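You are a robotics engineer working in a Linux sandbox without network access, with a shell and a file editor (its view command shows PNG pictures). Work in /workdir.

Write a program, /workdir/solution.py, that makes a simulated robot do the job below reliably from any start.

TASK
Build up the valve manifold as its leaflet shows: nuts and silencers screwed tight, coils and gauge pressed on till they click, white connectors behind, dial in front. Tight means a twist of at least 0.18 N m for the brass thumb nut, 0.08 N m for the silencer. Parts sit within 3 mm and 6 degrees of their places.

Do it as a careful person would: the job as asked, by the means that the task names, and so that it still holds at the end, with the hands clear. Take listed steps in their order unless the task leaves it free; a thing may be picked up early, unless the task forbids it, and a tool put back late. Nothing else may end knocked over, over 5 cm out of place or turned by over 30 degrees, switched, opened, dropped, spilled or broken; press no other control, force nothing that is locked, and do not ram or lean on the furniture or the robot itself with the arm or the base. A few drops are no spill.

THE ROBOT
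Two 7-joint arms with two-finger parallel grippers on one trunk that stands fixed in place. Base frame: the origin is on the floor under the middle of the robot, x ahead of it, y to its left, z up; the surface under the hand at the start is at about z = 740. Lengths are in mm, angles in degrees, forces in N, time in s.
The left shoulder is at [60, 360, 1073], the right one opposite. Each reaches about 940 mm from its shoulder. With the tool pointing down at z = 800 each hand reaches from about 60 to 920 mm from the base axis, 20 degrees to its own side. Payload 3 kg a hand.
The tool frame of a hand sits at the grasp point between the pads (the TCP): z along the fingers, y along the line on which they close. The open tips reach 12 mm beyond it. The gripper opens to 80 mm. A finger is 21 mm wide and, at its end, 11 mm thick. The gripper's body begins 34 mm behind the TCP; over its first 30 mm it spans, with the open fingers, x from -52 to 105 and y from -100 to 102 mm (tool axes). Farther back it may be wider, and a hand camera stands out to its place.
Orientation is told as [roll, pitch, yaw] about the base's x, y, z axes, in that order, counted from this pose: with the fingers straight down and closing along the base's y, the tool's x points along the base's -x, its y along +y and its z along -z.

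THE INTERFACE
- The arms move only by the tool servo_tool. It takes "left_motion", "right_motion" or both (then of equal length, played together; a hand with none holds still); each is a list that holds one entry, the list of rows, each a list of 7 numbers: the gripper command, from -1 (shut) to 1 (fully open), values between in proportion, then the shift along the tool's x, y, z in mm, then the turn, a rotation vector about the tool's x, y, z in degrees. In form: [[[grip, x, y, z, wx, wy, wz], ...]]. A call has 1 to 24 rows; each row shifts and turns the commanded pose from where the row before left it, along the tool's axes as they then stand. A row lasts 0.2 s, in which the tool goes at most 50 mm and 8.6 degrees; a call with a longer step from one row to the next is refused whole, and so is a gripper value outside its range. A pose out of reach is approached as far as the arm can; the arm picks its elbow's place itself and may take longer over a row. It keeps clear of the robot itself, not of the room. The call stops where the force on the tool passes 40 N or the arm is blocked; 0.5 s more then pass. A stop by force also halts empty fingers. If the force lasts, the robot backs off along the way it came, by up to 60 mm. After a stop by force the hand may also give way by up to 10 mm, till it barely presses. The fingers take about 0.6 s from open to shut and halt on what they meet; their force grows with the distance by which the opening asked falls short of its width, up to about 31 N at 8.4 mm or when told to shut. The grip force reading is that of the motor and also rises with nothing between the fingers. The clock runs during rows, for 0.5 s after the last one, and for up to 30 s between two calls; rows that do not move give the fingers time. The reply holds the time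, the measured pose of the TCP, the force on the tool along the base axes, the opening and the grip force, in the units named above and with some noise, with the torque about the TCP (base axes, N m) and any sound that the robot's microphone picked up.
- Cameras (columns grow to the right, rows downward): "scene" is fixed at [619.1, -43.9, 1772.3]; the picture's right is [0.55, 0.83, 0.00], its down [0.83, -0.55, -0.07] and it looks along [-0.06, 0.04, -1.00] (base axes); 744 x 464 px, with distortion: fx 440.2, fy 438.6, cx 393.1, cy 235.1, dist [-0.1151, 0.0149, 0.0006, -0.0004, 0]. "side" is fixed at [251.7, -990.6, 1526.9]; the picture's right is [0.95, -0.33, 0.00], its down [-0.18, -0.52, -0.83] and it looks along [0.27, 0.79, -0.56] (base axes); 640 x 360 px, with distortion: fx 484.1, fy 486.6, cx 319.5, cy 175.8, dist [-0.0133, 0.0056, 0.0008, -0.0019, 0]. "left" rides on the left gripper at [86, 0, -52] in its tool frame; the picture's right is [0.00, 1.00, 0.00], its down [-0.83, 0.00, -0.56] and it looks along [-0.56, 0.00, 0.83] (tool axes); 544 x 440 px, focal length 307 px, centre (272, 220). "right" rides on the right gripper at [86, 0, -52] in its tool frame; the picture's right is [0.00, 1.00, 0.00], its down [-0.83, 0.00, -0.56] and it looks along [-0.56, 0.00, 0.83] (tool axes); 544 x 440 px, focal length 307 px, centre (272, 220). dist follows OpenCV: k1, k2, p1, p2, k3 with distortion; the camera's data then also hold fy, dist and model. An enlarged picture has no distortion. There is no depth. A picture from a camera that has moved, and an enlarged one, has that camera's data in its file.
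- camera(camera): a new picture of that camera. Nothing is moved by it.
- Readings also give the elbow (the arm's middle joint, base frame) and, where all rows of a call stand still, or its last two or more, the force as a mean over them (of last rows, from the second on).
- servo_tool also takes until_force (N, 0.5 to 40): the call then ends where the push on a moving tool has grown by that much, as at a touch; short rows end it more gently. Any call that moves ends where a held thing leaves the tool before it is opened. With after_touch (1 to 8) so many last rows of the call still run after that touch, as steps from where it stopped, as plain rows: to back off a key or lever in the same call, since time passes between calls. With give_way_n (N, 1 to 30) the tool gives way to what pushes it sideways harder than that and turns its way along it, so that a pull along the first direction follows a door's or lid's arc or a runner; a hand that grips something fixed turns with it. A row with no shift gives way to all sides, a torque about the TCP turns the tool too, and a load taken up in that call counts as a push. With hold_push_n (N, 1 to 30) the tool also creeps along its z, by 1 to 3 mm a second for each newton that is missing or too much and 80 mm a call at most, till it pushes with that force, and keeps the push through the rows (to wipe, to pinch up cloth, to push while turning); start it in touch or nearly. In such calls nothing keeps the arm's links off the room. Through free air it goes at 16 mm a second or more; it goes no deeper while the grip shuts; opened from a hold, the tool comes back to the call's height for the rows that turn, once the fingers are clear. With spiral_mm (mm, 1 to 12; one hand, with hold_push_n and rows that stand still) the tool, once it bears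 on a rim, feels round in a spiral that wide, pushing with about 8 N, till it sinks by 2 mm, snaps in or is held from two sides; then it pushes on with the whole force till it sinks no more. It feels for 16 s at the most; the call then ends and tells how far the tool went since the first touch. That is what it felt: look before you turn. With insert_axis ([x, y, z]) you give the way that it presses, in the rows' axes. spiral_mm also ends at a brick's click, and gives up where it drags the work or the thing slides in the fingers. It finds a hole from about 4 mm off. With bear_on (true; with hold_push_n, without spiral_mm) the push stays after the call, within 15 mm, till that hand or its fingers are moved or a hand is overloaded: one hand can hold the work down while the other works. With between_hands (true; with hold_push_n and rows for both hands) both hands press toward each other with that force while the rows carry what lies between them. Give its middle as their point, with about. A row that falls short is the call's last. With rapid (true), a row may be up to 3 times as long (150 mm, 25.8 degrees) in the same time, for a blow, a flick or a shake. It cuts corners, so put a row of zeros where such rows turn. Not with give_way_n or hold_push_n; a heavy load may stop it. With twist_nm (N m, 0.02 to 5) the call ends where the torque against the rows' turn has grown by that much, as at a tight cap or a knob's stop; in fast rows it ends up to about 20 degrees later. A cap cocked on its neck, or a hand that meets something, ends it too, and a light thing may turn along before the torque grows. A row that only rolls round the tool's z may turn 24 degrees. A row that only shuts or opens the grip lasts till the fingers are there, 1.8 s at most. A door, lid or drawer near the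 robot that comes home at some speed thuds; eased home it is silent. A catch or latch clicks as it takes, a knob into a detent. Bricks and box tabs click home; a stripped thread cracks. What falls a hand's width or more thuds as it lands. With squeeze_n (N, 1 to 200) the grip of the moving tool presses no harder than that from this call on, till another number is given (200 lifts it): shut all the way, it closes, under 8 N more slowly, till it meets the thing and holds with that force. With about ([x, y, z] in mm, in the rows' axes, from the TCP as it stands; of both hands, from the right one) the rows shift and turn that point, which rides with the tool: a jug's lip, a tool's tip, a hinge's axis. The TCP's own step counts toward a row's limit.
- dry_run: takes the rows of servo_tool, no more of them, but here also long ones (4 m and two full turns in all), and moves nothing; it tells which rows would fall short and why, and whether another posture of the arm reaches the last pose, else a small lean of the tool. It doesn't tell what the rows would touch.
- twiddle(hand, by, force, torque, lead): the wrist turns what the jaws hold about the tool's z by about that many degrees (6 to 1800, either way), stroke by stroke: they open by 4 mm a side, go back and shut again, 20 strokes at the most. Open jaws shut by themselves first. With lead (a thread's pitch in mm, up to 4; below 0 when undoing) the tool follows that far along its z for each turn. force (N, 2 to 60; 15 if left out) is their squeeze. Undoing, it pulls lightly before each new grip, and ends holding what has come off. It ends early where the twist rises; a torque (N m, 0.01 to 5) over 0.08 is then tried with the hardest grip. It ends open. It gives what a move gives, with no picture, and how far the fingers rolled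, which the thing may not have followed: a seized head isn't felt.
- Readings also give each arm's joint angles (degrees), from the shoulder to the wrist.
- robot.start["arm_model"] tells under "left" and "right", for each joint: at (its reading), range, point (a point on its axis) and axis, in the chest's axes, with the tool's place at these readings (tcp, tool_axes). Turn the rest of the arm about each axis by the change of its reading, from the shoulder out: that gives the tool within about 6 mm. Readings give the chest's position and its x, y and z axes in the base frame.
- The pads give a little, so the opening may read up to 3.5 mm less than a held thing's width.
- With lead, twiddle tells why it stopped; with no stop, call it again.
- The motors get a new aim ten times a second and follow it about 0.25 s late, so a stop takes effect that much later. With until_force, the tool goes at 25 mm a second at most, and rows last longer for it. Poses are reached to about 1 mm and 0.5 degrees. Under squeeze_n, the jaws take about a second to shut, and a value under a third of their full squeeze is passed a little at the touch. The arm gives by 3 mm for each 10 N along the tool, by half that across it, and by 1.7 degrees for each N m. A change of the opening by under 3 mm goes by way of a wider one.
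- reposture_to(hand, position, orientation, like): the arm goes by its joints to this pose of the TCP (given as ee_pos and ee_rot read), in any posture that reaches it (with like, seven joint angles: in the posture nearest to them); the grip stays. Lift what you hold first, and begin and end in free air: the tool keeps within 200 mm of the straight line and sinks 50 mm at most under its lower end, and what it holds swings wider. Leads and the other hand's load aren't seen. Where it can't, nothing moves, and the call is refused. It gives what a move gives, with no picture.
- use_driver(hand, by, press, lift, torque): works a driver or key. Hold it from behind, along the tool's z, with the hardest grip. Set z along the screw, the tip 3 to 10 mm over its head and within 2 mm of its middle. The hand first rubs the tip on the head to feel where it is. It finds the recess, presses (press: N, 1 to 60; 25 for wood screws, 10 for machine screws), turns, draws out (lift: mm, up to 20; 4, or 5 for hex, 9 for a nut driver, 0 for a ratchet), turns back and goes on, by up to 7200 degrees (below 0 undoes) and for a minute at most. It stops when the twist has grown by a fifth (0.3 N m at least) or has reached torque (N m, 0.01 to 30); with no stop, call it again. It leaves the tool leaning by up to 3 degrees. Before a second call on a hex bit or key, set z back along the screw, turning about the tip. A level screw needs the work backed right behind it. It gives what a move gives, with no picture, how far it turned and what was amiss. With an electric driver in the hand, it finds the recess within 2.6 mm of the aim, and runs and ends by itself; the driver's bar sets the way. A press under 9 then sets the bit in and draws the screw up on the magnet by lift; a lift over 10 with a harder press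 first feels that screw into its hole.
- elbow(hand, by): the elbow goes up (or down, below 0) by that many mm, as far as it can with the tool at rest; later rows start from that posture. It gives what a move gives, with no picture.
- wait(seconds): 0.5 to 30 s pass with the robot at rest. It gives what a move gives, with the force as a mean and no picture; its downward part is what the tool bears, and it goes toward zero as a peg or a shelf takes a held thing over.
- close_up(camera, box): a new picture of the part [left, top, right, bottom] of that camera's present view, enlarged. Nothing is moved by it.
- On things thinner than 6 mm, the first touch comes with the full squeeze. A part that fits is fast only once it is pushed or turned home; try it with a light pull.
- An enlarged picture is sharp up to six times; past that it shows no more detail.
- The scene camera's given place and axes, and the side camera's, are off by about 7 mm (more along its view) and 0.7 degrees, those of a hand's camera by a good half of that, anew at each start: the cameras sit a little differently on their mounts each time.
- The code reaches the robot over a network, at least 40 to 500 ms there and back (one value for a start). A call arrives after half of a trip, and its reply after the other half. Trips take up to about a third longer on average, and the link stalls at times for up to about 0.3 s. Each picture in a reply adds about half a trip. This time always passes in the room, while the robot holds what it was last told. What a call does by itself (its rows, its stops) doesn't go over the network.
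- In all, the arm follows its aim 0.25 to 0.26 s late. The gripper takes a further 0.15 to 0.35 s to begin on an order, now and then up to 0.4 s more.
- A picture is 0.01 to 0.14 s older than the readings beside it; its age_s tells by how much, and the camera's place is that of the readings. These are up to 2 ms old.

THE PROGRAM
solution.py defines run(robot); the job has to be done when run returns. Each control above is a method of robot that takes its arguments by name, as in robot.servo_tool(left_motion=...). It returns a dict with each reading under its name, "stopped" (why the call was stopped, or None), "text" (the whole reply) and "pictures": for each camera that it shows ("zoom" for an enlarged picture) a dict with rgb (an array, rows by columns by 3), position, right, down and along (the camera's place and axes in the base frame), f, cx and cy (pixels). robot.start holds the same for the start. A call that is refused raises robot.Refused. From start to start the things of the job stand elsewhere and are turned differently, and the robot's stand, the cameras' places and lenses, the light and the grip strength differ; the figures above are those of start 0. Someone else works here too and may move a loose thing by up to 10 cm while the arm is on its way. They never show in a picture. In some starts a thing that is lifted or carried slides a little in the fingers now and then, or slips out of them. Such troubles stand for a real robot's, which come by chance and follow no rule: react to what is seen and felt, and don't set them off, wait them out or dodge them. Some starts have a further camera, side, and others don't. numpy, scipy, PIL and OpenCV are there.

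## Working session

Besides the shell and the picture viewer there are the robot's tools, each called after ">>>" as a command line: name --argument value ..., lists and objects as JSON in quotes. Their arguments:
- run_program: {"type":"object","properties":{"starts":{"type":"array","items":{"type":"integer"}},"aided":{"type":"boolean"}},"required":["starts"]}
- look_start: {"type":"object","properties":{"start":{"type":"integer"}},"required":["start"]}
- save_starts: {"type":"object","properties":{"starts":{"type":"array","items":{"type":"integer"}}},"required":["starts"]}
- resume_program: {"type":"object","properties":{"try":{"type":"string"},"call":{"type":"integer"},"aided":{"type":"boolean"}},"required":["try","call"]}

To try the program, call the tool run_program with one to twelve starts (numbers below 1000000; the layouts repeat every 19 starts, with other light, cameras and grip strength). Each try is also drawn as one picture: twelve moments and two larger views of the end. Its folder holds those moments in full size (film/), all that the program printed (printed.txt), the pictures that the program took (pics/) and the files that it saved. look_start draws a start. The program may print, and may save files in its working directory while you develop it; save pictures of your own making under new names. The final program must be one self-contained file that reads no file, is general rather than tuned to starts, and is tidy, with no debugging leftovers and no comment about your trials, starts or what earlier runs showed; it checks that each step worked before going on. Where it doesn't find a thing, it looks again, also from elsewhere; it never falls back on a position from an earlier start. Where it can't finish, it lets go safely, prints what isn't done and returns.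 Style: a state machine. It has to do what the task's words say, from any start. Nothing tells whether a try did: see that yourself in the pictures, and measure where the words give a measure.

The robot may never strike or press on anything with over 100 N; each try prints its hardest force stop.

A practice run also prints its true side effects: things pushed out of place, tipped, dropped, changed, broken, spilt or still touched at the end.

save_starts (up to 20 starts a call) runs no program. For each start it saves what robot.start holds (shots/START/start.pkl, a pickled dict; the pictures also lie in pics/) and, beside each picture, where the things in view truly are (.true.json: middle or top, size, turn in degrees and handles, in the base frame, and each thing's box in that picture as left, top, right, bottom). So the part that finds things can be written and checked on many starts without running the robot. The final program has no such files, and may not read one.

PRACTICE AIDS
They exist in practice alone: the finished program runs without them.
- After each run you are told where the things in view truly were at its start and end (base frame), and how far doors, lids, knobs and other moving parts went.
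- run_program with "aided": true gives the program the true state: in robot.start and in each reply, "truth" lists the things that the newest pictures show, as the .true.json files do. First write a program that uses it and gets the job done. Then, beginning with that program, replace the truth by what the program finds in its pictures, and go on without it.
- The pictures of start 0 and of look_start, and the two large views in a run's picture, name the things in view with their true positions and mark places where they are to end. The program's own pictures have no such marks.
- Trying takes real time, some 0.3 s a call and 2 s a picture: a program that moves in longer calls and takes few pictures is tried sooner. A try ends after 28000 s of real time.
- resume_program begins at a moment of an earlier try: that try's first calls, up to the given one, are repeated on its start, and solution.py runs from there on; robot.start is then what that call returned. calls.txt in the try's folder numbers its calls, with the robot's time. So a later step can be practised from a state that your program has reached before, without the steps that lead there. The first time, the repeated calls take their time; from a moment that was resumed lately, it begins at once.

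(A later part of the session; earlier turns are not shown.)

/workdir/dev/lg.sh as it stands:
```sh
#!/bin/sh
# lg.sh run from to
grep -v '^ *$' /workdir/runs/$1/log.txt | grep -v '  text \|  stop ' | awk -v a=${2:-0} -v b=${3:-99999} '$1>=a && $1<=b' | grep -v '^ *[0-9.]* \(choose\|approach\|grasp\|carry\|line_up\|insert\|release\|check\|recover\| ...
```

>>> run_program --starts '[95,96,97,98,100,101,105,106,108,109,110,111]'

```text
start 95: the program ran to its end; ended at 2011 s after 937 calls; force stops 0; side effects: none; picture: runs/035_start95/film.png
truly, at the start (base frame, mm): valve gasket middle [546.0, 146.0, 744.0], turned -58.0 degrees; valve gasket middle [698.0, 265.0, 741.0], turned 84.0 degrees; valve gasket middle [566.0, 214.0, 741.0], turned 75.0 degrees; valve gasket middle [704.0, 112.0, 749.0], turned 69.0 degrees; blue valve middle [799.0, -282.0, 761.0], turned -97.0 degrees; yellow valve middle [797.0, -227.0, 761.0], turned -69.0 degrees; red valve middle [765.0, -159.0, 761.0], turned -88.0 degrees; blanking block middle [557.0, -259.0, 752.0], turned -101.0 degrees; clamp bar middle [680.0, 23.0, 744.0], turned 75.0 degrees; solenoid coil middle [675.0, -149.0, 752.0], turned -84.0 degrees; solenoid coil middle [706.0, -211.0, 752.0], turned -71.0 degrees; solenoid coil middle [726.0, -256.0, 752.0], turned -103.0 degrees; brass thumb nut middle [640.0, 200.0, 747.0], turned -79.0 degrees; silencer middle [780.0, -45.0, 773.0], turned 0.0 degrees; brass thumb nut middle [647.0, -240.0, 747.0], turned 33.0 degrees; silencer middle [780.0, -97.0, 773.0], turned 0.0 degrees
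truly, at the end (base frame, mm): valve gasket middle [610.0, -16.0, 773.0], turned -90.0 degrees; valve gasket middle [611.0, -52.0, 773.0], turned -90.0 degrees; valve gasket middle [610.0, 19.0, 773.0], turned 90.0 degrees; valve gasket middle [610.0, 56.0, 773.0], turned -90.0 degrees; blue valve middle [610.0, 55.0, 796.0], turned -90.0 degrees; yellow valve middle [610.0, 19.0, 796.0], turned -90.0 degrees; red valve middle [611.0, -52.0, 796.0], turned -90.0 degrees; blanking block middle [611.0, -16.0, 786.0], turned -90.0 degrees; clamp bar middle [594.0, 3.0, 802.0], turned -89.0 degrees; solenoid coil middle [629.0, -52.0, 810.0], turned -90.0 degrees; solenoid coil middle [628.0, 55.0, 811.0], turned -90.0 degrees; solenoid coil middle [628.0, 19.0, 811.0], turned -90.0 degrees; brass thumb nut middle [594.0, 88.0, 814.0], turned -50.0 degrees; silencer middle [622.0, -122.0, 785.0], turned 50.0 degrees; brass thumb nut middle [594.0, -84.0, 813.0], turned -122.0 degrees; silencer middle [622.0, -168.0, 785.0], turned 16.0 degrees
1328 grasp: the fingers missed the coil
the manifold is built up

start 96: the program ran to its end; ended at 2233 s after 945 calls; force stops 0; side effects: none; picture: runs/035_start96/film.png
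truly, at the start (base frame, mm): valve gasket middle [536.0, 88.0, 741.0], turned -37.0 degrees; valve gasket middle [715.0, 249.0, 741.0], turned 101.0 degrees; valve gasket middle [687.0, 160.0, 741.0], turned 45.0 degrees; valve gasket middle [703.0, -68.0, 749.0], turned -128.0 degrees; blue valve middle [786.0, -262.0, 761.0], turned -99.0 degrees; yellow valve middle [775.0, -210.0, 761.0], turned -86.0 degrees; red valve middle [775.0, -165.0, 761.0], turned -92.0 degrees; blanking block middle [541.0, -85.0, 752.0], turned -147.0 degrees; clamp bar middle [699.0, 17.0, 744.0], turned -92.0 degrees; solenoid coil middle [703.0, -146.0, 752.0], turned -85.0 degrees; solenoid coil middle [674.0, -199.0, 752.0], turned -96.0 degrees; solenoid coil middle [656.0, -260.0, 752.0], turned -77.0 degrees; brass thumb nut middle [570.0, 200.0, 747.0], turned 63.0 degrees; silencer middle [780.0, -45.0, 773.0], turned 0.0 degrees; brass thumb nut middle [605.0, -264.0, 747.0], turned -15.0 degrees; silencer middle [776.0, -134.0, 758.0], turned 67.0 degrees
truly, at the end (base frame, mm): valve gasket middle [610.0, -52.0, 773.0], turned 90.0 degrees; valve gasket middle [610.0, 57.0, 773.0], turned 90.0 degrees; valve gasket middle [611.0, -15.0, 773.0], turned -90.0 degrees; valve gasket middle [610.0, 20.0, 773.0], turned -90.0 degrees; blue valve middle [610.0, 56.0, 796.0], turned -90.0 degrees; yellow valve middle [610.0, 21.0, 796.0], turned -90.0 degrees; red valve middle [610.0, -51.0, 796.0], turned -90.0 degrees; blanking block middle [611.0, -15.0, 786.0], turned -90.0 degrees; clamp bar middle [595.0, 2.0, 802.0], turned -90.0 degrees; solenoid coil middle [628.0, 56.0, 811.0], turned -90.0 degrees; solenoid coil middle [628.0, -51.0, 810.0], turned -90.0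 degrees; solenoid coil middle [628.0, 20.0, 811.0], turned -90.0 degrees; brass thumb nut middle [594.0, 88.0, 814.0], turned 67.0 degrees; silencer middle [622.0, -122.0, 785.0], turned 67.0 degrees; brass thumb nut middle [594.0, -84.0, 813.0], turned -68.0 degrees; silencer middle [622.0, -168.0, 785.0], turned -162.0 degrees
916 approach: the nut is not where it was expected
the manifold is built up

start 97: the program ran to its end; ended at 2218 s after 919 calls; force stops 0; side effects: none; picture: runs/035_start97/film.png
truly, at the start (base frame, mm): valve gasket middle [669.0, -9.0, 741.0], turned -153.0 degrees; valve gasket middle [553.0, 36.0, 741.0], turned 8.0 degrees; valve gasket middle [693.0, 144.0, 746.0], turned 50.0 degrees; valve gasket middle [543.0, -144.0, 741.0], turned 10.0 degrees; blue valve middle [775.0, -282.0, 761.0], turned -2.0 degrees; yellow valve middle [783.0, -210.0, 761.0], turned 111.0 degrees; red valve middle [781.0, -156.0, 761.0], turned -89.0 degrees; blanking block middle [766.0, -351.0, 752.0], turned 62.0 degrees; clamp bar middle [719.0, 113.0, 744.0], turned 89.0 degrees; solenoid coil middle [677.0, -77.0, 752.0], turned -106.0 degrees; solenoid coil middle [688.0, -182.0, 752.0], turned -84.0 degrees; solenoid coil middle [721.0, -263.0, 752.0], turned 141.0 degrees; brass thumb nut middle [627.0, 242.0, 747.0], turned 83.0 degrees; silencer middle [780.0, -45.0, 773.0], turned 0.0 degrees; brass thumb nut middle [549.0, -233.0, 747.0], turned -6.0 degrees; silencer middle [780.0, -97.0, 773.0], turned 0.0 degrees
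truly, at the end (base frame, mm): valve gasket middle [611.0, -51.0, 773.0], turned 90.0 degrees; valve gasket middle [609.0, -16.0, 773.0], turned -90.0 degrees; valve gasket middle [610.0, 20.0, 773.0], turned -90.0 degrees; valve gasket middle [610.0, 56.0, 773.0], turned 90.0 degrees; blue valve middle [609.0, 56.0, 796.0], turned -90.0 degrees; yellow valve middle [610.0, 21.0, 796.0], turned -90.0 degrees; red valve middle [610.0, -51.0, 796.0], turned -90.0 degrees; blanking block middle [611.0, -15.0, 786.0], turned 90.0 degrees; clamp bar middle [595.0, 3.0, 802.0], turned 90.0 degrees; solenoid coil middle [628.0, -51.0, 810.0], turned -90.0 degrees; solenoid coil middle [627.0, 56.0, 811.0], turned -90.0 degrees; solenoid coil middle [628.0, 20.0, 811.0], turned -90.0 degrees; brass thumb nut middle [594.0, 88.0, 814.0], turned 94.0 degrees; silencer middle [622.0, -122.0, 785.0], turned 26.0 degrees; brass thumb nut middle [594.0, -84.0, 813.0], turned -147.0 degrees; silencer middle [622.0, -168.0, 785.0], turned 38.0 degrees
the manifold is built up

start 98: the program ran to its end; ended at 2138 s after 1021 calls; force stops 0; side effects: none; picture: runs/035_start98/film.png
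truly, at the start (base frame, mm): valve gasket middle [721.0, 205.0, 748.0], turned 20.0 degrees; valve gasket middle [711.0, 49.0, 741.0], turned -38.0 degrees; valve gasket middle [543.0, -124.0, 741.0], turned 7.0 degrees; valve gasket middle [666.0, 80.0, 744.0], turned -151.0 degrees; blue valve middle [782.0, -268.0, 761.0], turned -61.0 degrees; yellow valve middle [785.0, -208.0, 761.0], turned -103.0 degrees; red valve middle [785.0, -156.0, 761.0], turned -90.0 degrees; blanking block middle [707.0, -32.0, 752.0], turned 20.0 degrees; clamp bar middle [709.0, 209.0, 744.0], turned 89.0 degrees; solenoid coil middle [671.0, -122.0, 752.0], turned 89.0 degrees; solenoid coil middle [714.0, -169.0, 752.0], turned -120.0 degrees; solenoid coil middle [691.0, -263.0, 752.0], turned -104.0 degrees; brass thumb nut middle [554.0, 82.0, 747.0], turned -23.0 degrees; silencer middle [780.0, -45.0, 773.0], turned 0.0 degrees; brass thumb nut middle [611.0, -264.0, 747.0], turned 28.0 degrees; silencer middle [780.0, -97.0, 773.0], turned 0.0 degrees
truly, at the end (base frame, mm): valve gasket middle [611.0, -15.0, 773.0], turned -90.0 degrees; valve gasket middle [610.0, 20.0, 773.0], turned -90.0 degrees; valve gasket middle [610.0, 57.0, 773.0], turned 90.0 degrees; valve gasket middle [610.0, -52.0, 773.0], turned -90.0 degrees; blue valve middle [611.0, 56.0, 796.0], turned -90.0 degrees; yellow valve middle [611.0, 21.0, 796.0], turned -90.0 degrees; red valve middle [610.0, -52.0, 796.0], turned -90.0 degrees; blanking block middle [610.0, -16.0, 786.0], turned 90.0 degrees; clamp bar middle [595.0, 3.0, 802.0], turned 90.0 degrees; solenoid coil middle [627.0, -52.0, 810.0], turned -90.0 degrees; solenoid coil middle [629.0, 21.0, 811.0], turned -90.0 degrees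; solenoid coil middle [629.0, 56.0, 811.0], turned -90.0 degrees; brass thumb nut middle [594.0, 88.0, 814.0], turned 145.0 degrees; silencer middle [622.0, -168.0, 785.0], turned 45.0 degrees; brass thumb nut middle [594.0, -84.0, 813.0], turned -22.0 degrees; silencer middle [622.0, -122.0, 785.0], turned 101.0 degrees
464 approach: the gasket is not where it was expected
the manifold is built up

start 100: the program ran to its end; ended at 7339 s after 4540 calls; force stops 0; side effects: none; picture: runs/035_start100/film.png
truly, at the start (base frame, mm): valve gasket middle [702.0, 48.0, 749.0], turned 83.0 degrees; valve gasket middle [630.0, 180.0, 741.0], turned -10.0 degrees; valve gasket middle [818.0, 33.0, 744.0], turned -171.0 degrees; valve gasket middle [719.0, 91.0, 745.0], turned -29.0 degrees; blue valve middle [802.0, -375.0, 761.0], turned -87.0 degrees; yellow valve middle [675.0, -185.0, 761.0], turned -91.0 degrees; red valve middle [779.0, -281.0, 761.0], turned 60.0 degrees; blanking block middle [683.0, -118.0, 752.0], turned 109.0 degrees; clamp bar middle [689.0, 84.0, 744.0], turned 96.0 degrees; solenoid coil middle [686.0, -249.0, 752.0], turned -82.0 degrees; solenoid coil middle [714.0, -294.0, 752.0], turned 106.0 degrees; solenoid coil middle [600.0, -326.0, 752.0], turned -69.0 degrees; brass thumb nut middle [627.0, 116.0, 747.0], turned 28.0 degrees; silencer middle [780.0, -145.0, 773.0], turned 0.0 degrees; brass thumb nut middle [651.0, -318.0, 748.0], turned 79.0 degrees; silencer middle [820.0, -232.0, 751.0], turned 163.0 degrees
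truly, at the end (base frame, mm): valve gasket middle [610.0, -79.0, 773.0], turned 90.0 degrees; valve gasket middle [611.0, -115.0, 773.0], turned -90.0 degrees; valve gasket middle [611.0, -151.0, 773.0], turned -90.0 degrees; valve gasket middle [611.0, -44.0, 773.0], turned 90.0 degrees; blue valve middle [610.0, -45.0, 796.0], turned -90.0 degrees; yellow valve middle [610.0, -79.0, 796.0], turned -90.0 degrees; red valve middle [610.0, -151.0, 796.0], turned -90.0 degrees; blanking block middle [609.0, -115.0, 786.0], turned -90.0 degrees; clamp bar middle [594.0, -98.0, 802.0], turned 90.0 degrees; solenoid coil middle [628.0, -80.0, 811.0], turned -90.0 degrees; solenoid coil middle [628.0, -152.0, 810.0], turned -90.0 degrees; solenoid coil middle [628.0, -44.0, 811.0], turned -90.0 degrees; brass thumb nut middle [594.0, -184.0, 813.0], turned -166.0 degrees; silencer middle [622.0, -222.0, 785.0], turned -60.0 degrees; brass thumb nut middle [594.0, -12.0, 814.0], turned 115.0 degrees; silencer middle [622.0, -268.0, 785.0], turned -15.0 degrees
622 carry: the part slipped out of the fingers
1778 tighten: the nut does not come tight
2177 tighten: the nut does not come tight
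2553 tighten: the nut does not come tight
2978 tighten: the nut does not come tight
3576 tighten: the nut does not come tight
3852 tighten: the nut does not come tight
4185 tighten: the nut does not come tight
4495 tighten: the nut does not come tight
4792 tighten: the nut does not come tight
5087 pull: the coil is upside down
5675 pull: the coil is upside down
5991 pull: the coil is upside down
6197 carry: the part slipped out of the fingers
6405 pull: the coil is upside down
the manifold is built up

start 101: the program ran to its end; ended at 3092 s after 1226 calls; force stops 1, the hardest at 40 N; side effects: none; picture: runs/035_start101/film.png
truly, at the start (base frame, mm): valve gasket middle [729.0, 62.0, 748.0], turned -134.0 degrees; valve gasket middle [740.0, 184.0, 741.0], turned 71.0 degrees; valve gasket middle [589.0, -62.0, 741.0], turned 132.0 degrees; valve gasket middle [742.0, -107.0, 741.0], turned -166.0 degrees; blue valve middle [828.0, -318.0, 761.0], turned -89.0 degrees; yellow valve middle [831.0, -265.0, 761.0], turned -92.0 degrees; red valve middle [835.0, -206.0, 761.0], turned -90.0 degrees; blanking block middle [626.0, 229.0, 752.0], turned -83.0 degrees; clamp bar middle [746.0, 49.0, 744.0], turned 99.0 degrees; solenoid coil middle [756.0, -190.0, 752.0], turned -70.0 degrees; solenoid coil middle [747.0, -239.0, 752.0], turned 48.0 degrees; solenoid coil middle [737.0, -328.0, 752.0], turned -108.0 degrees; brass thumb nut middle [660.0, 177.0, 747.0], turned 27.0 degrees; silencer middle [830.0, -95.0, 773.0], turned 0.0 degrees; brass thumb nut middle [632.0, -305.0, 747.0], turned -172.0 degrees; silencer middle [830.0, -147.0, 773.0], turned 0.0 degrees
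truly, at the end (base frame, mm): valve gasket middle [661.0, -102.0, 773.0], turned -90.0 degrees; valve gasket middle [660.0, 6.0, 773.0], turned 90.0 degrees; valve gasket middle [660.0, -66.0, 773.0], turned 91.0 degrees; valve gasket middle [660.0, -30.0, 773.0], turned 90.0 degrees; blue valve middle [661.0, 7.0, 796.0], turned -90.0 degrees; yellow valve middle [661.0, -29.0, 796.0], turned -90.0 degrees; red valve middle [661.0, -101.0, 796.0], turned -90.0 degrees; blanking block middle [661.0, -65.0, 786.0], turned -90.0 degrees; clamp bar middle [645.0, -47.0, 802.0], turned -90.0 degrees; solenoid coil middle [679.0, -29.0, 811.0], turned -90.0 degrees; solenoid coil middle [679.0, 6.0, 811.0], turned -90.0 degrees; solenoid coil middle [679.0, -101.0, 810.0], turned -90.0 degrees; brass thumb nut middle [644.0, 38.0, 814.0], turned 9.0 degrees; silencer middle [672.0, -172.0, 785.0], turned 54.0 degrees; brass thumb nut middle [644.0, -134.0, 813.0], turned 150.0 degrees; silencer middle [897.0, -129.0, 771.0], turned -136.0 degrees
362 approach: the gasket is not where it was expected
896 grasp: the fingers missed the gasket
2366 approach: the silencer is not where it was expected
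not done: the silencer at [  12. -170.    0.] on the manifold

start 105: the program ran to its end; ended at 2098 s after 982 calls; force stops 0; side effects: none; picture: runs/035_start105/film.png
truly, at the start (base frame, mm): valve gasket middle [682.0, 236.0, 749.0], turned 91.0 degrees; valve gasket middle [684.0, 301.0, 749.0], turned -39.0 degrees; valve gasket middle [790.0, 204.0, 750.0], turned 59.0 degrees; valve gasket middle [714.0, 69.0, 741.0], turned -17.0 degrees; blue valve middle [793.0, -220.0, 761.0], turned -90.0 degrees; yellow valve middle [766.0, -146.0, 761.0], turned -89.0 degrees; red valve middle [795.0, -106.0, 761.0], turned -91.0 degrees; blanking block middle [565.0, 287.0, 752.0], turned 156.0 degrees; clamp bar middle [677.0, 238.0, 744.0], turned 93.0 degrees; solenoid coil middle [684.0, -95.0, 752.0], turned -69.0 degrees; solenoid coil middle [695.0, -143.0, 752.0], turned -82.0 degrees; solenoid coil middle [708.0, -197.0, 752.0], turned 135.0 degrees; brass thumb nut middle [617.0, 269.0, 747.0], turned -2.0 degrees; silencer middle [788.0, 8.0, 773.0], turned 3.0 degrees; brass thumb nut middle [646.0, -219.0, 747.0], turned 18.0 degrees; silencer middle [791.0, -44.0, 773.0], turned 3.0 degrees
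truly, at the end (base frame, mm): valve gasket middle [611.0, 107.0, 773.0], turned 90.0 degrees; valve gasket middle [609.0, 35.0, 773.0], turned 90.0 degrees; valve gasket middle [609.0, -3.0, 773.0], turned -90.0 degrees; valve gasket middle [609.0, 69.0, 773.0], turned -90.0 degrees; blue valve middle [609.0, 106.0, 796.0], turned -90.0 degrees; yellow valve middle [609.0, 69.0, 796.0], turned -90.0 degrees; red valve middle [611.0, -2.0, 796.0], turned -90.0 degrees; blanking block middle [611.0, 34.0, 786.0], turned 90.0 degrees; clamp bar middle [595.0, 51.0, 802.0], turned 90.0 degrees; solenoid coil middle [629.0, -2.0, 810.0], turned -90.0 degrees; solenoid coil middle [627.0, 106.0, 811.0], turned -90.0 degrees; solenoid coil middle [627.0, 69.0, 811.0], turned -90.0 degrees; brass thumb nut middle [594.0, -34.0, 813.0], turned -162.0 degrees; silencer middle [622.0, -118.0, 785.0], turned -3.0 degrees; brass thumb nut middle [594.0, 138.0, 814.0], turned 141.0 degrees; silencer middle [622.0, -72.0, 785.0], turned 105.0 degrees
the manifold is built up

start 106: the program ran to its end; ended at 2708 s after 1238 calls; force stops 0; side effects: none; picture: runs/035_start106/film.png
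truly, at the start (base frame, mm): valve gasket middle [607.0, 339.0, 741.0], turned 154.0 degrees; valve gasket middle [740.0, 176.0, 749.0], turned 84.0 degrees; valve gasket middle [760.0, 151.0, 748.0], turned 103.0 degrees; valve gasket middle [680.0, 316.0, 741.0], turned 136.0 degrees; blue valve middle [840.0, -203.0, 761.0], turned -79.0 degrees; yellow valve middle [817.0, -141.0, 761.0], turned -91.0 degrees; red valve middle [733.0, -53.0, 761.0], turned -98.0 degrees; blanking block middle [754.0, 7.0, 752.0], turned 22.0 degrees; clamp bar middle [746.0, 160.0, 744.0], turned -90.0 degrees; solenoid coil middle [771.0, -97.0, 752.0], turned -88.0 degrees; solenoid coil middle [846.0, -97.0, 752.0], turned -73.0 degrees; solenoid coil middle [718.0, -117.0, 752.0], turned -104.0 degrees; brass thumb nut middle [696.0, 231.0, 747.0], turned 18.0 degrees; silencer middle [843.0, 30.0, 773.0], turned 1.0 degrees; brass thumb nut middle [618.0, -188.0, 747.0], turned 13.0 degrees; silencer middle [844.0, -22.0, 773.0], turned 1.0 degrees
truly, at the end (base frame, mm): valve gasket middle [661.0, 71.0, 773.0], turned 90.0 degrees; valve gasket middle [661.0, 34.0, 773.0], turned -90.0 degrees; valve gasket middle [659.0, -3.0, 773.0], turned -90.0 degrees; valve gasket middle [661.0, 107.0, 773.0], turned -90.0 degrees; blue valve middle [660.0, 105.0, 796.0], turned -90.0 degrees; yellow valve middle [660.0, 70.0, 796.0], turned -90.0 degrees; red valve middle [661.0, -2.0, 796.0], turned -90.0 degrees; blanking block middle [660.0, 35.0, 786.0], turned -90.0 degrees; clamp bar middle [645.0, 52.0, 802.0], turned 90.0 degrees; solenoid coil middle [678.0, 105.0, 811.0], turned -90.0 degrees; solenoid coil middle [678.0, 70.0, 811.0], turned -90.0 degrees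; solenoid coil middle [679.0, -2.0, 810.0], turned -90.0 degrees; brass thumb nut middle [644.0, 138.0, 814.0], turned 110.0 degrees; silencer middle [672.0, -118.0, 785.0], turned -16.0 degrees; brass thumb nut middle [644.0, -34.0, 813.0], turned -132.0 degrees; silencer middle [672.0, -72.0, 785.0], turned 42.0 degrees
272 grasp: the fingers missed the gasket
351 check: the left hand did not get to [660.  71. 857.]
623 carry: the part slipped out of the fingers
970 carry: the part slipped out of the fingers
2411 tighten: the silencer does not come tight
the manifold is built up

start 108: the program ran to its end; ended at 2209 s after 1026 calls; force stops 0; side effects: none; picture: runs/035_start108/film.png
truly, at the start (base frame, mm): valve gasket middle [559.0, 136.0, 741.0], turned -68.0 degrees; valve gasket middle [686.0, 102.0, 741.0], turned -115.0 degrees; valve gasket middle [799.0, 27.0, 753.0], turned 63.0 degrees; valve gasket middle [720.0, -16.0, 741.0], turned 23.0 degrees; blue valve middle [769.0, -309.0, 761.0], turned -95.0 degrees; yellow valve middle [767.0, -266.0, 761.0], turned -82.0 degrees; red valve middle [798.0, -222.0, 761.0], turned -92.0 degrees; blanking block middle [852.0, -358.0, 752.0], turned 62.0 degrees; clamp bar middle [546.0, 18.0, 744.0], turned 90.0 degrees; solenoid coil middle [676.0, -109.0, 752.0], turned -118.0 degrees; solenoid coil middle [645.0, -306.0, 752.0], turned -82.0 degrees; solenoid coil middle [668.0, -259.0, 752.0], turned -83.0 degrees; brass thumb nut middle [584.0, 202.0, 747.0], turned -150.0 degrees; silencer middle [791.0, -92.0, 773.0], turned 1.0 degrees; brass thumb nut middle [585.0, -299.0, 747.0], turned -101.0 degrees; silencer middle [791.0, -144.0, 773.0], turned 1.0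 degrees
truly, at the end (base frame, mm): valve gasket middle [610.0, -30.0, 773.0], turned -90.0 degrees; valve gasket middle [609.0, 7.0, 773.0], turned -90.0 degrees; valve gasket middle [610.0, -101.0, 773.0], turned -90.0 degrees; valve gasket middle [610.0, -65.0, 773.0], turned 90.0 degrees; blue valve middle [610.0, 6.0, 796.0], turned -90.0 degrees; yellow valve middle [610.0, -30.0, 796.0], turned -90.0 degrees; red valve middle [610.0, -102.0, 796.0], turned -90.0 degrees; blanking block middle [611.0, -66.0, 786.0], turned 89.0 degrees; clamp bar middle [594.0, -49.0, 802.0], turned 90.0 degrees; solenoid coil middle [628.0, -102.0, 810.0], turned -90.0 degrees; solenoid coil middle [628.0, 6.0, 811.0], turned -90.0 degrees; solenoid coil middle [628.0, -30.0, 811.0], turned -90.0 degrees; brass thumb nut middle [594.0, 38.0, 814.0], turned -122.0 degrees; silencer middle [622.0, -218.0, 785.0], turned 50.0 degrees; brass thumb nut middle [594.0, -134.0, 813.0], turned -161.0 degrees; silencer middle [622.0, -172.0, 785.0], turned -13.0 degrees
849 grasp: the fingers missed the red valve
the manifold is built up

start 109: the program ran to its end; ended at 1950 s after 565 calls; force stops 0; side effects: none; picture: runs/035_start109/film.png
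truly, at the start (base frame, mm): valve gasket middle [849.0, 61.0, 752.0], turned 123.0 degrees; valve gasket middle [708.0, 93.0, 741.0], turned -1.0 degrees; valve gasket middle [653.0, 217.0, 741.0], turned -170.0 degrees; valve gasket middle [606.0, 156.0, 741.0], turned -92.0 degrees; blue valve middle [823.0, -320.0, 761.0], turned -99.0 degrees; yellow valve middle [813.0, -260.0, 761.0], turned -84.0 degrees; red valve middle [839.0, -193.0, 761.0], turned -88.0 degrees; blanking block middle [707.0, 211.0, 752.0], turned -17.0 degrees; clamp bar middle [595.0, 161.0, 746.0], turned 96.0 degrees; solenoid coil middle [745.0, -153.0, 752.0], turned -4.0 degrees; solenoid coil middle [725.0, -236.0, 752.0], turned -58.0 degrees; solenoid coil middle [753.0, -283.0, 752.0], turned -92.0 degrees; brass thumb nut middle [744.0, 110.0, 747.0], turned -19.0 degrees; silencer middle [830.0, -95.0, 773.0], turned 0.0 degrees; brass thumb nut middle [649.0, -266.0, 748.0], turned -169.0 degrees; silencer middle [830.0, -147.0, 773.0], turned 0.0 degrees
truly, at the end (base frame, mm): valve gasket middle [842.0, 59.0, 751.0], turned 105.0 degrees; valve gasket middle [660.0, -30.0, 773.0], turned -90.0 degrees; valve gasket middle [660.0, 7.0, 773.0], turned -90.0 degrees; valve gasket middle [659.0, -65.0, 773.0], turned -90.0 degrees; blue valve middle [823.0, -320.0, 761.0], turned -99.0 degrees; yellow valve middle [813.0, -260.0, 761.0], turned -84.0 degrees; red valve middle [839.0, -193.0, 761.0], turned -88.0 degrees; blanking block middle [707.0, 211.0, 752.0], turned -17.0 degrees; clamp bar middle [621.0, -293.0, 744.0], turned -45.0 degrees; solenoid coil middle [745.0, -153.0, 752.0], turned -4.0 degrees; solenoid coil middle [725.0, -236.0, 752.0], turned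 -58.0 degrees; solenoid coil middle [753.0, -283.0, 752.0], turned -92.0 degrees; brass thumb nut middle [744.0, 110.0, 747.0], turned -19.0 degrees; silencer middle [828.0, -95.0, 773.0], turned 1.0 degrees; brass thumb nut middle [649.0, -266.0, 748.0], turned -169.0 degrees; silencer middle [828.0, -147.0, 773.0], turned 1.0 degrees
346 carry: the part slipped out of the fingers
532 grasp: the fingers missed the gasket
790 grasp: the fingers missed the gasket
not done: the gasket at [ -0. -54.   0.] on the manifold
not done: the blue valve at [-0. 54.  2.] on the manifold
not done: the yellow valve at [-0. 18.  2.] on the manifold
not done: the block at [  0. -18.   2.] on the manifold
not done: the red valve at [ -0. -54.   2.] on the manifold
not done: the bar at [-16.   0.  26.] on the manifold
not done: the nut at [-16.  86.  34.] on the manifold
not done: the nut at [-16. -86.  34.] on the manifold
not done: the coil at [14. 54. 26.] on the manifold
not done: the coil at [14. 18. 26.] on the manifold
not done: the coil at [ 14. -54.  26.] on the manifold
not done: the gauge at [  8. 127.   0.] on the manifold
not done: the silencer at [  12. -124.    0.] on the manifold
not done: the silencer at [  12. -170.    0.] on the manifold

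start 110: the program ran to its end; ended at 2191 s after 1058 calls; force stops 1, the hardest at 40 N; side effects: none; picture: runs/035_start110/film.png
truly, at the start (base frame, mm): valve gasket middle [797.0, 106.0, 749.0], turned 5.0 degrees; valve gasket middle [613.0, 79.0, 741.0], turned 89.0 degrees; valve gasket middle [772.0, 159.0, 741.0], turned 48.0 degrees; valve gasket middle [677.0, 178.0, 741.0], turned -26.0 degrees; blue valve middle [842.0, -364.0, 761.0], turned -97.0 degrees; yellow valve middle [826.0, -312.0, 761.0], turned -105.0 degrees; red valve middle [731.0, -143.0, 761.0], turned -96.0 degrees; blanking block middle [591.0, -52.0, 752.0], turned 40.0 degrees; clamp bar middle [747.0, -7.0, 744.0], turned -84.0 degrees; solenoid coil middle [744.0, -231.0, 752.0], turned 140.0 degrees; solenoid coil middle [688.0, -334.0, 752.0], turned -72.0 degrees; solenoid coil middle [688.0, -388.0, 752.0], turned -87.0 degrees; brass thumb nut middle [611.0, 146.0, 747.0], turned -7.0 degrees; silencer middle [829.0, -143.0, 773.0], turned 1.0 degrees; brass thumb nut middle [621.0, -367.0, 747.0], turned 130.0 degrees; silencer middle [830.0, -195.0, 773.0], turned 1.0 degrees
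truly, at the end (base frame, mm): valve gasket middle [660.0, -152.0, 773.0], turned 90.0 degrees; valve gasket middle [660.0, -79.0, 773.0], turned 90.0 degrees; valve gasket middle [661.0, -44.0, 773.0], turned 89.0 degrees; valve gasket middle [660.0, -116.0, 773.0], turned -90.0 degrees; blue valve middle [660.0, -44.0, 796.0], turned -90.0 degrees; yellow valve middle [660.0, -80.0, 796.0], turned -90.0 degrees; red valve middle [661.0, -152.0, 796.0], turned -90.0 degrees; blanking block middle [660.0, -116.0, 786.0], turned 90.0 degrees; clamp bar middle [644.0, -98.0, 802.0], turned -90.0 degrees; solenoid coil middle [678.0, -80.0, 811.0], turned -90.0 degrees; solenoid coil middle [678.0, -44.0, 811.0], turned -90.0 degrees; solenoid coil middle [678.0, -152.0, 810.0], turned -90.0 degrees; brass thumb nut middle [644.0, -12.0, 814.0], turned 21.0 degrees; silencer middle [672.0, -268.0, 785.0], turned 10.0 degrees; brass thumb nut middle [644.0, -184.0, 813.0], turned 73.0 degrees; silencer middle [672.0, -222.0, 785.0], turned -18.0 degrees
the manifold is built up

start 111: the program ran to its end; ended at 2639 s after 828 calls; force stops 0; side effects: vm nut1 on the floor; picture: runs/035_start111/film.png
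truly, at the start (base frame, mm): valve gasket middle [697.0, 243.0, 741.0], turned 87.0 degrees; valve gasket middle [559.0, 97.0, 748.0], turned -16.0 degrees; valve gasket middle [578.0, 280.0, 741.0], turned 88.0 degrees; valve gasket middle [703.0, -80.0, 741.0], turned 100.0 degrees; blue valve middle [798.0, -267.0, 761.0], turned 34.0 degrees; yellow valve middle [797.0, -205.0, 761.0], turned -82.0 degrees; red valve middle [789.0, -161.0, 761.0], turned -86.0 degrees; blanking block middle [670.0, -7.0, 752.0], turned -148.0 degrees; clamp bar middle [544.0, -15.0, 744.0], turned 94.0 degrees; solenoid coil middle [677.0, -162.0, 752.0], turned -95.0 degrees; solenoid coil middle [677.0, -202.0, 752.0], turned -94.0 degrees; solenoid coil middle [725.0, -221.0, 752.0], turned -81.0 degrees; brass thumb nut middle [618.0, 230.0, 747.0], turned 29.0 degrees; silencer middle [780.0, -45.0, 773.0], turned 0.0 degrees; brass thumb nut middle [623.0, -255.0, 747.0], turned -142.0 degrees; silencer middle [780.0, -97.0, 773.0], turned 0.0 degrees
truly, at the end (base frame, mm): valve gasket middle [610.0, 56.0, 773.0], turned 90.0 degrees; valve gasket middle [609.0, -52.0, 773.0], turned -89.0 degrees; valve gasket middle [610.0, 19.0, 773.0], turned -90.0 degrees; valve gasket middle [610.0, -16.0, 773.0], turned 91.0 degrees; blue valve middle [610.0, 56.0, 796.0], turned -90.0 degrees; yellow valve middle [609.0, 19.0, 796.0], turned -90.0 degrees; red valve middle [611.0, -51.0, 796.0], turned -90.0 degrees; blanking block middle [611.0, -16.0, 786.0], turned -89.0 degrees; clamp bar middle [595.0, 2.0, 802.0], turned 90.0 degrees; solenoid coil middle [677.0, -162.0, 752.0], turned -95.0 degrees; solenoid coil middle [677.0, -202.0, 752.0], turned -94.0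 degrees; solenoid coil middle [725.0, -221.0, 752.0], turned -81.0 degrees; brass thumb nut middle [594.0, -84.0, 820.0], turned -2.0 degrees; silencer middle [781.0, -44.0, 773.0], turned 0.0 degrees; brass thumb nut middle [954.0, -1109.0, 7.0], turned 91.0 degrees; silencer middle [780.0, -97.0, 773.0], turned 0.0 degrees
748 carry: the part slipped out of the fingers
1100 grasp: the fingers did not get round the block
1174 grasp: the fingers met something on their way down
1261 grasp: the fingers did not get round the block
1538 carry: the part slipped out of the fingers
2001 carry: the part slipped out of the fingers
not done: the nut at [-16.  86.  34.] on the manifold
not done: the nut at [-16. -86.  34.] on the manifold
not done: the coil at [14. 54. 26.] on the manifold
not done: the coil at [14. 18. 26.] on the manifold
not done: the coil at [ 14. -54.  26.] on the manifold
not done: the gauge at [  8. 127.   0.] on the manifold
not done: the silencer at [  12. -124.    0.] on the manifold
not done: the silencer at [  12. -170.    0.] on the manifold
```

```bash
cd /workdir; grep END runs/035_*/log.txt; sh dev/lg.sh 035_start101 2330 2700 | grep -v "joints\|grip 0\|roll" | head -50; echo; sh dev/lg.sh 035_start109 300 1100 | grep -v "joints\|grip 0" | head -90
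```

```text
runs/035_start100/log.txt:7338.5 END real 9098
runs/035_start101/log.txt:3092.4 END real 4734
runs/035_start105/log.txt:2097.7 END real 2658
runs/035_start106/log.txt:2707.7 END real 3465
runs/035_start108/log.txt:2209.2 END real 3099
runs/035_start109/log.txt:1949.4 END real 4546
runs/035_start110/log.txt:2190.6 END real 2909
runs/035_start111/log.txt:2638.8 END real 4276
runs/035_start95/log.txt:2010.5 END real 2694
runs/035_start96/log.txt:2233.1 END real 3012
runs/035_start97/log.txt:2217.4 END real 2782
runs/035_start98/log.txt:2137.9 END real 2722
2330.5 held d [-0.14 0.52 0.16] r [-0.1 0.4 -0.2] a 0.76 v 161
2338.4 feel 4 True miss [ 0.24 -0.1 1.57] F [ 0.1 0.4 -2.1] w 38.3
2338.4 at [ 0.04 -0.08 0.06] r[ 0. 0.3 -0.1] heard: snap
2352.2 SUBJ gauge [ 7.95 127.01 0.72] r[-0.1 -0.4 0. ] d [-0.2 0.05 0.72] 0.4 a 0.59 v [162, 163]
2352.2 15 silencer right cost 8.9 w 21.8 31.8 G [ 5.91 0. 21.91] r[-166.3 -0. 68.9] lean 45 45 out cpu 1.7
2366.0 SUBJ silencer GONE [ -80.72 -318.3 -21.35] r[-123.9 -7.1 -123.9] d [0. 0. 0.] 0.0 a 0.05 v [164, 165]
2366.0 TROUBLE approach the silencer is not where it was expected
2366.0 search
2381.7 stock 15 rack [169.75 -47.39 -12.23] r[-0. -0.1 -0.2] leaflet [222. 0. -32.] r[-0. 18. -0.] cpu 10 v [166, 167, 168]
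2381.7 survey
2422.3 found silencer [871.3 -85. 772.9] tilt 0 yaw 9
2422.3 stock 16 rack [211.41 -37.6 -12.28] r[ 0. -0.1 6.9] leaflet [248. 0. -32.] r[-0. 18. -0.] cpu 46 v [169, 170, 171, 172, 173, 174, 175, 176]
2422.3 15 silencer right cost 1.9 w 21.8 31.8 G [-3.77 0. 25.1 ] r[ 0. 157.5 0. ] lean 23 23 out cpu 3.0
2463.7 SUBJ silencer [210.16 -37.81 -12.28] r[ 0. 0. 104.] d [-0.39 -0.22 0.01] 95.5 a 0.32 v [177, 178]
2463.7 15 silencer right cost 1.9 w 21.8 31.8 G [-3.77 0. 25.1 ] r[ 0. 157.5 0. ] lean 22 23 out cpu 3.1
2476.3 feel 3 False miss [ 0.37 -0.28 -0.95] F [ 0.9 0.5 -0.9] w 32.0
2494.2 held d [-0.03 -0.01 0.4 ] r [-0.1 0.1 -0. ] a 0.4 v 179
2499.4 feel 4 True miss [-0.64 -0.18 4.63] F [ 0. -0.3 -0.3] w 21.1
2499.4 at [-0.47 0.45 3.13] r[-0. 0. 0.1] 
2511.8 SUBJ silencer [ 11.19 -124.84 3.62] r[ 0.6 0.2 -32.4] d [-0.8 -0.98 0.62] 92.4 a 0.33 v [180, 181]
2511.8 start_screwing
2526.2 span right [182. 72.]
2601.1 tighten
2608.9 torque -0.01
2616.4 end_pass
2628.8 SUBJ silencer [ 13.16 -123.19 0.4 ] r[ 2.1 -1.4 -2.9] d [0.82 0.34 0.38] 3.9 a 0.27 v [182, 183]
2628.8 survey
2659.0 stock 16 rack [211.49 -37.88 -12.29] r[-0. -0.1 7. ] leaflet [248. 0. -32.] r[-0. 18. -0.] cpu 46 v [184, 185, 186, 187, 188, 189, 190, 191]
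2659.0 survey

 321.2 SUBJ bar [-64.82 209.09 -29.83] r[ 0.1 -2.7 6.3] d [-0.24 -0.18 0.07] 180.0 a 0.54 v [32, 33]
 321.2 2 bar right cost 2.4 w 18 28 G [-0. -1.35 14.27] r[-123.4 123.4 8.1] lean 8 8 ASIDE [ -38. -246. -32.34] r[ -0. -0. -134.9] out cpu 2.5
 335.5 feel 3 False miss [-0.49 1.02 0.83] F [ 0.4 -0.2 0.4] w 28.3
 345.6 TROUBLE carry the part slipped out of the fingers
 352.4 search
 373.9 also gasket [-53.99 203.67 -31.96] r[ -0.4 1.5 178.2] d [ 0.04 -0.27 0.38] 179.9 a 0.51 v [34, 35, 36]
 373.9 also nut [ 84.4 157.26 -32.33] r[ -0. 0. -138.1] d [-0. -0.27 -0.01] 90.3 a 0.74 v [34, 35, 36]
 373.9 found bar [592.8 159.2 746.9] tilt 0 yaw -173
 373.9 stock 17 rack [170.09 -47.01 -12.4 ] r[-0. -0.1 -0.1] leaflet [234. 0. -32.] r[ 0. 18. -0.] cpu 9 v [34, 35, 36]
 373.9 2 bar right cost 2.6 w 18 28 G [ 0. 9.35 14.27] r[123.4 123.4 -8.1] lean 8 8 ASIDE [ -38. -246. -32.34] r[ -0. -0. -134.9] out cpu 3.3
 406.2 SUBJ bar [-66.96 207.18 -29.65] r[ 0.2 -2.7 7.6] d [ 0.38 0.58 -0.24] 179.9 a 0.51 v [37, 38]
 406.2 2 bar right cost 3.0 w 18 28 G [-0. 16. 13.] r[-127.3 -127.3 -0. ] lean 3 0 ASIDE [ -38. -246. -32.34] r[ -0. -0. -134.9] out cpu 2.8
 421.7 feel 3 True miss [-0.67 -0.23 0.43] F [ 0.5 0.5 -0.3] w 27.9
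 451.3 feel 3 True miss [ 0.04 -0.71 7.63] F [-0.3 -0.5 -0.5] w 16.9
 458.4 search
 479.1 also nut [ -10.87 -217.09 -31.54] r[ 4.2 -6.5 151.3] d [-0.13 0.32 0.02] 92.5 a 0.6 v [39, 40, 41]
 479.1 found bar [ 620.6 -292. 744. ] tilt 0 yaw 45
 479.1 stock 17 rack [170.09 -47.01 -12.4 ] r[-0. -0.1 -0.1] leaflet [234. 0. -32.] r[ 0. 18. -0.] cpu 11 v [39, 40, 41]
 479.1 2 gasket left cost 1.3 w 56 66 G [-0. -0. 12.] r[-127.3 -127.3 -0. ] lean 1 0 out cpu 0.9
 511.1 SUBJ gasket [-53.83 203.69 -32.27] r[ -0. 0. 178.1] d [ 0.16 -0. -0.31] 1.0 a 0.75 v [42, 43]
 511.1 2 gasket left cost 1.3 w 56 66 G [-0. -0. 12.] r[-127.3 127.3 0. ] lean 0 0 out cpu 2.0
 524.9 feel 3 False miss [-0.46 0.54 0.92] F [ 0.1 -0.4 1.5] w 66.1
 532.0 TROUBLE grasp the fingers missed the gasket
 539.1 search
 553.8 also gasket GONE [-53.83 203.69 -32.27] r[ -0. 0. 178.1] d [0. 0. 0.] 0.0 a 0.01 v [44, 45, 46]
 553.8 found gasket [610.7 228.1 741. ] tilt 0 yaw 8
 553.8 stock 17 rack [170.09 -47.01 -12.4 ] r[-0. -0.1 -0.1] leaflet [234. 0. -32.] r[ 0. 18. -0.] cpu 8 v [44, 45, 46]
 553.8 2 gasket left cost 2.6 w 56 66 G [-0. 5. 12.] r[-127.3 127.3 0. ] lean 0 0 out cpu 3.9
 577.8 SUBJ gasket [-49.5 275.33 -32.29] r[-0. -0. 7.8] d [ 0.18 -0.18 0.01] 0.0 a 0.75 v [47, 48]
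 577.8 2 gasket left cost 2.5 w 56 66 G [-0. 5. 12.] r[-127.3 127.3 0. ] lean 0 0 out cpu 2.7
 591.4 feel 3 False miss [-0.85 -0.74 0.65] F [0.1 0.4 0.7] w 66.0
 610.6 held d [-0.1 -0.06 0.5 ] r [-0.1 -0.1 -0. ] a 0.69 v 49
 617.1 feel 4 True miss [-0.3 0.09 3.43] F [ 0. -0.2 -1.6] w 55.2
 617.1 at [ 0.35 -0.1 1.94] r[-0.1 -0.2 -0.1] 
 632.1 SUBJ gasket [ -0.4 -17.85 0.06] r[ 0. -0. -179.8] d [-0.4 0.15 0.06] 0.2 a 0.79 v [50, 51]
 632.1 3 gauge right cost 1.6 w 40 50 G [-1.69 0. 36.61] r[ 0. 165. 0.] lean 15 15 ASIDE [ 12. -170. 0.] r[0. 0. 0.] out cpu 45.3
 675.5 SUBJ gauge [169.96 12.87 -11.06] r[-0.4 0.2 0.1] d [-0.71 0.12 1.25] 1.0 a 0.58 v [52, 53]
 675.5 also silencer [169.21 -47.24 -12.39] r[ -0. -0. -89.6] d [-0.59 -0.49 0.01] 178.4 a 0.38 v [52, 53]
 675.5 3 gauge right cost 1.6 w 40 50 G [-1.69 0. 36.61] r[ 0. 165. 0.] lean 15 15 ASIDE [ 12. -170. 0.] r[0. 0. 0.] out cpu 2.2
 688.1 feel 3 False miss [-0.62 -1.06 0.28] F [-0.3 0.2 0.3] w 49.7
 707.5 held d [-0.12 0.07 -0.25] r [ 0. 0.1 -0.1] a 0.69 v 54
 714.8 feel 4 True miss [-0.28 -0.23 2.5 ] F [ 0.6 -1.2 0. ] w 38.0
 714.8 at [-0.26 -0.27 1. ] r[-0.1 -0. -0.2] 
 729.0 also nut [ -10.86 -217.8 -31.7 ] r[ 0.6 4.7 -116.2] d [-0.02 -0.47 -0.14] 92.3 a 0.48 v [55, 56]
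 729.0 SUBJ gauge [ 12.29 -168.95 0.09] r[-0. 0. 0.] d [0.29 1.05 0.09] 0.0 a 0.53 v [55, 56]
 729.0 3 gasket left cost 10.4 w 20 33.65414652420645 G [19.21 0.43 7.74] r[ 33.8 148.5 -31.2] lean 31 31 ASIDE [-46.06 226.27 -25.94] r[16. -2.8 44.8] out cpu 20.3
 765.0 SUBJ gasket [189.12 108.16 -20.75] r[16.6 -4.9 31.3] d [ 0.6 -1.04 0.05] 1.3 a 0.67 v [57, 58]
 765.0 3 gasket left cost 6.6 w 20 35.40912484418304 G [17.29 0.1 10.13] r[ 36.5 147.3 -20.8] lean 32 22 ASIDE [-46. 226. -32.34] r[ 0. -0. 45.1] out cpu 6.2
 782.3 feel 3 False miss [0.26 0.54 0.27] F [0.6 0.8 0.2] w 35.4
 790.5 TROUBLE grasp the fingers missed the gasket
 797.6 search
 811.5 also gasket [181.87 107.4 -21.73] r[ -7.3 49.7 -157.6] d [-7.09 -1.02 -1.11] 162.5 a 0.65 v [59, 60, 61]
 811.5 also nut [ 84.43 157.71 -32.3 ] r[ 0. 0. -47.6] d [0.2 0.13 0.04] 91.8 a 0.71 v [59, 60, 61]
 811.5 also silencer [167.72 -46.84 -12.41] r[-0. -0. 89.6] d [-1.49 0.41 -0.03] 179.2 a 0.43 v [59, 60, 61]
 811.5 stock 17 rack [170.09 -47.01 -12.4 ] r[-0. -0.1 -0.1] leaflet [234. 0. -32.] r[ 0. 18. -0.] cpu 4 v [59, 60, 61]
 811.5 search
 856.5 also gasket [181.87 107.26 -21.81] r[36.3 4.7 14.8] d [-0. -0.15 -0.1 ] 179.7 a 0.65 v [62, 63, 64]
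 856.5 also nut [ 84.62 157.82 -32.32] r[ -0. 0. 138.] d [ 0.19 0.12 -0.02] 174.4 a 0.73 v [62, 63, 64]
 856.5 stock 17 rack [170.09 -47.01 -12.4 ] r[-0. -0.1 -0.1] leaflet [234. 0. -32.] r[ 0. 18. -0.] cpu 3 v [62, 63, 64]
 856.5 survey
 920.5 also nut [ 84.3 157.63 -32.36] r[ -0. -0. -132.1] d [-0.32 -0.19 -0.04] 89.8 a 0.68 v [65, 66, 67, 68, 69, 70, 71, 72]
 920.5 also nut [ -10.35 -217.49 -31.43] r[ 3.6 -2.9 60.9] d [0.22 0.21 0.26] 177.3 a 0.63 v [65, 66, 67, 68, 69, 70, 71, 72]
 920.5 also silencer [167.23 -47.35 -12.4 ] r[ 0. -0. -93.7] d [-0.48 -0.51 0.01] 176.7 a 0.45 v [65, 66, 67, 68, 69, 70, 71, 72]
 920.5 also silencer [168.16 -99.38 -12.39] r[ -0. -0. -103.2] d [-1.78 -0.39 0. ] 8.4 a 0.42 v [65, 66, 67, 68, 69, 70, 71, 72]
 920.5 also bar [ -39. -244.99 -32.33] r[ -0. 0. -134.7] d [ 0.13 -0.44 -0.02] 179.9 a 0.58 v [65, 66, 67, 68, 69, 70, 71, 72]
 920.5 stock 17 rack [167.21 -47.71 -12.45] r[ 0. -0.2 0.9] leaflet [234. 0. -32.] r[ 0. 18. -0.] cpu 54 v [65, 66, 67, 68, 69, 70, 71, 72]
 920.5 search
 963.4 also gasket [181.84 107.26 -21.89] r[ -7.2 52.3 -156.7] d [ 0.08 -0.09 0.83] 179.4 a 0.6 v [73, 74, 75]
 963.4 also nut [ 84.56 157.93 -32.35] r[ 0. 0. 137.] d [0.26 0.3 0.02] 90.9 a 0.68 v [73, 74, 75]
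 963.4 also silencer [166.72 -46.82 -12.42] r[ 0. 0. 90.9] d [-0.51 0.53 -0.02] 175.4 a 0.4 v [73, 74, 75]
 963.4 stock 17 rack [167.21 -47.71 -12.45] r[ 0. -0.2 0.9] leaflet [234. 0. -32.] r[ 0. 18. -0.] cpu 3 v [73, 74, 75]
 963.4 survey
1026.9 also gasket [182.1 107.52 -22.89] r[34. 4.3 14.7] d [ 0.24 0.29 -0.97] 179.8 a 0.6 v [76, 77, 78, 79, 80, 81, 82, 83]
1026.9 also nut [ -10.08 -218.04 -31.39] r[ 3.3 0.8 -117.6] d [ 0.09 -0.24 0.06] 178.6 a 0.61 v [76, 77, 78, 79, 80, 81, 82, 83]
1026.9 also silencer [167.3 -47.17 -12.44] r[ -0. -0. -94.3] d [ 0.58 -0.35 -0.02] 174.8 a 0.46 v [76, 77, 78, 79, 80, 81, 82, 83]
1026.9 stock 17 rack [167.17 -47.5 -12.44] r[ 0. -0.3 0.9] leaflet [234. 0. -32.] r[ 0. 18. -0.] cpu 58 v [76, 77, 78, 79, 80, 81, 82, 83]
1026.9 search
1073.6 also nut [ 84.54 157.87 -32.33] r[-0. -0. 43.9] d [0.09 0.09 0.02] 90.4 a 0.74 v [84, 85, 86]
1073.6 stock 17 rack [167.17 -47.5 -12.44] r[ 0. -0.3 0.9] leaflet [234. 0. -32.] r[ 0. 18. -0.] cpu 3 v [84, 85, 86]
1073.6 survey
```

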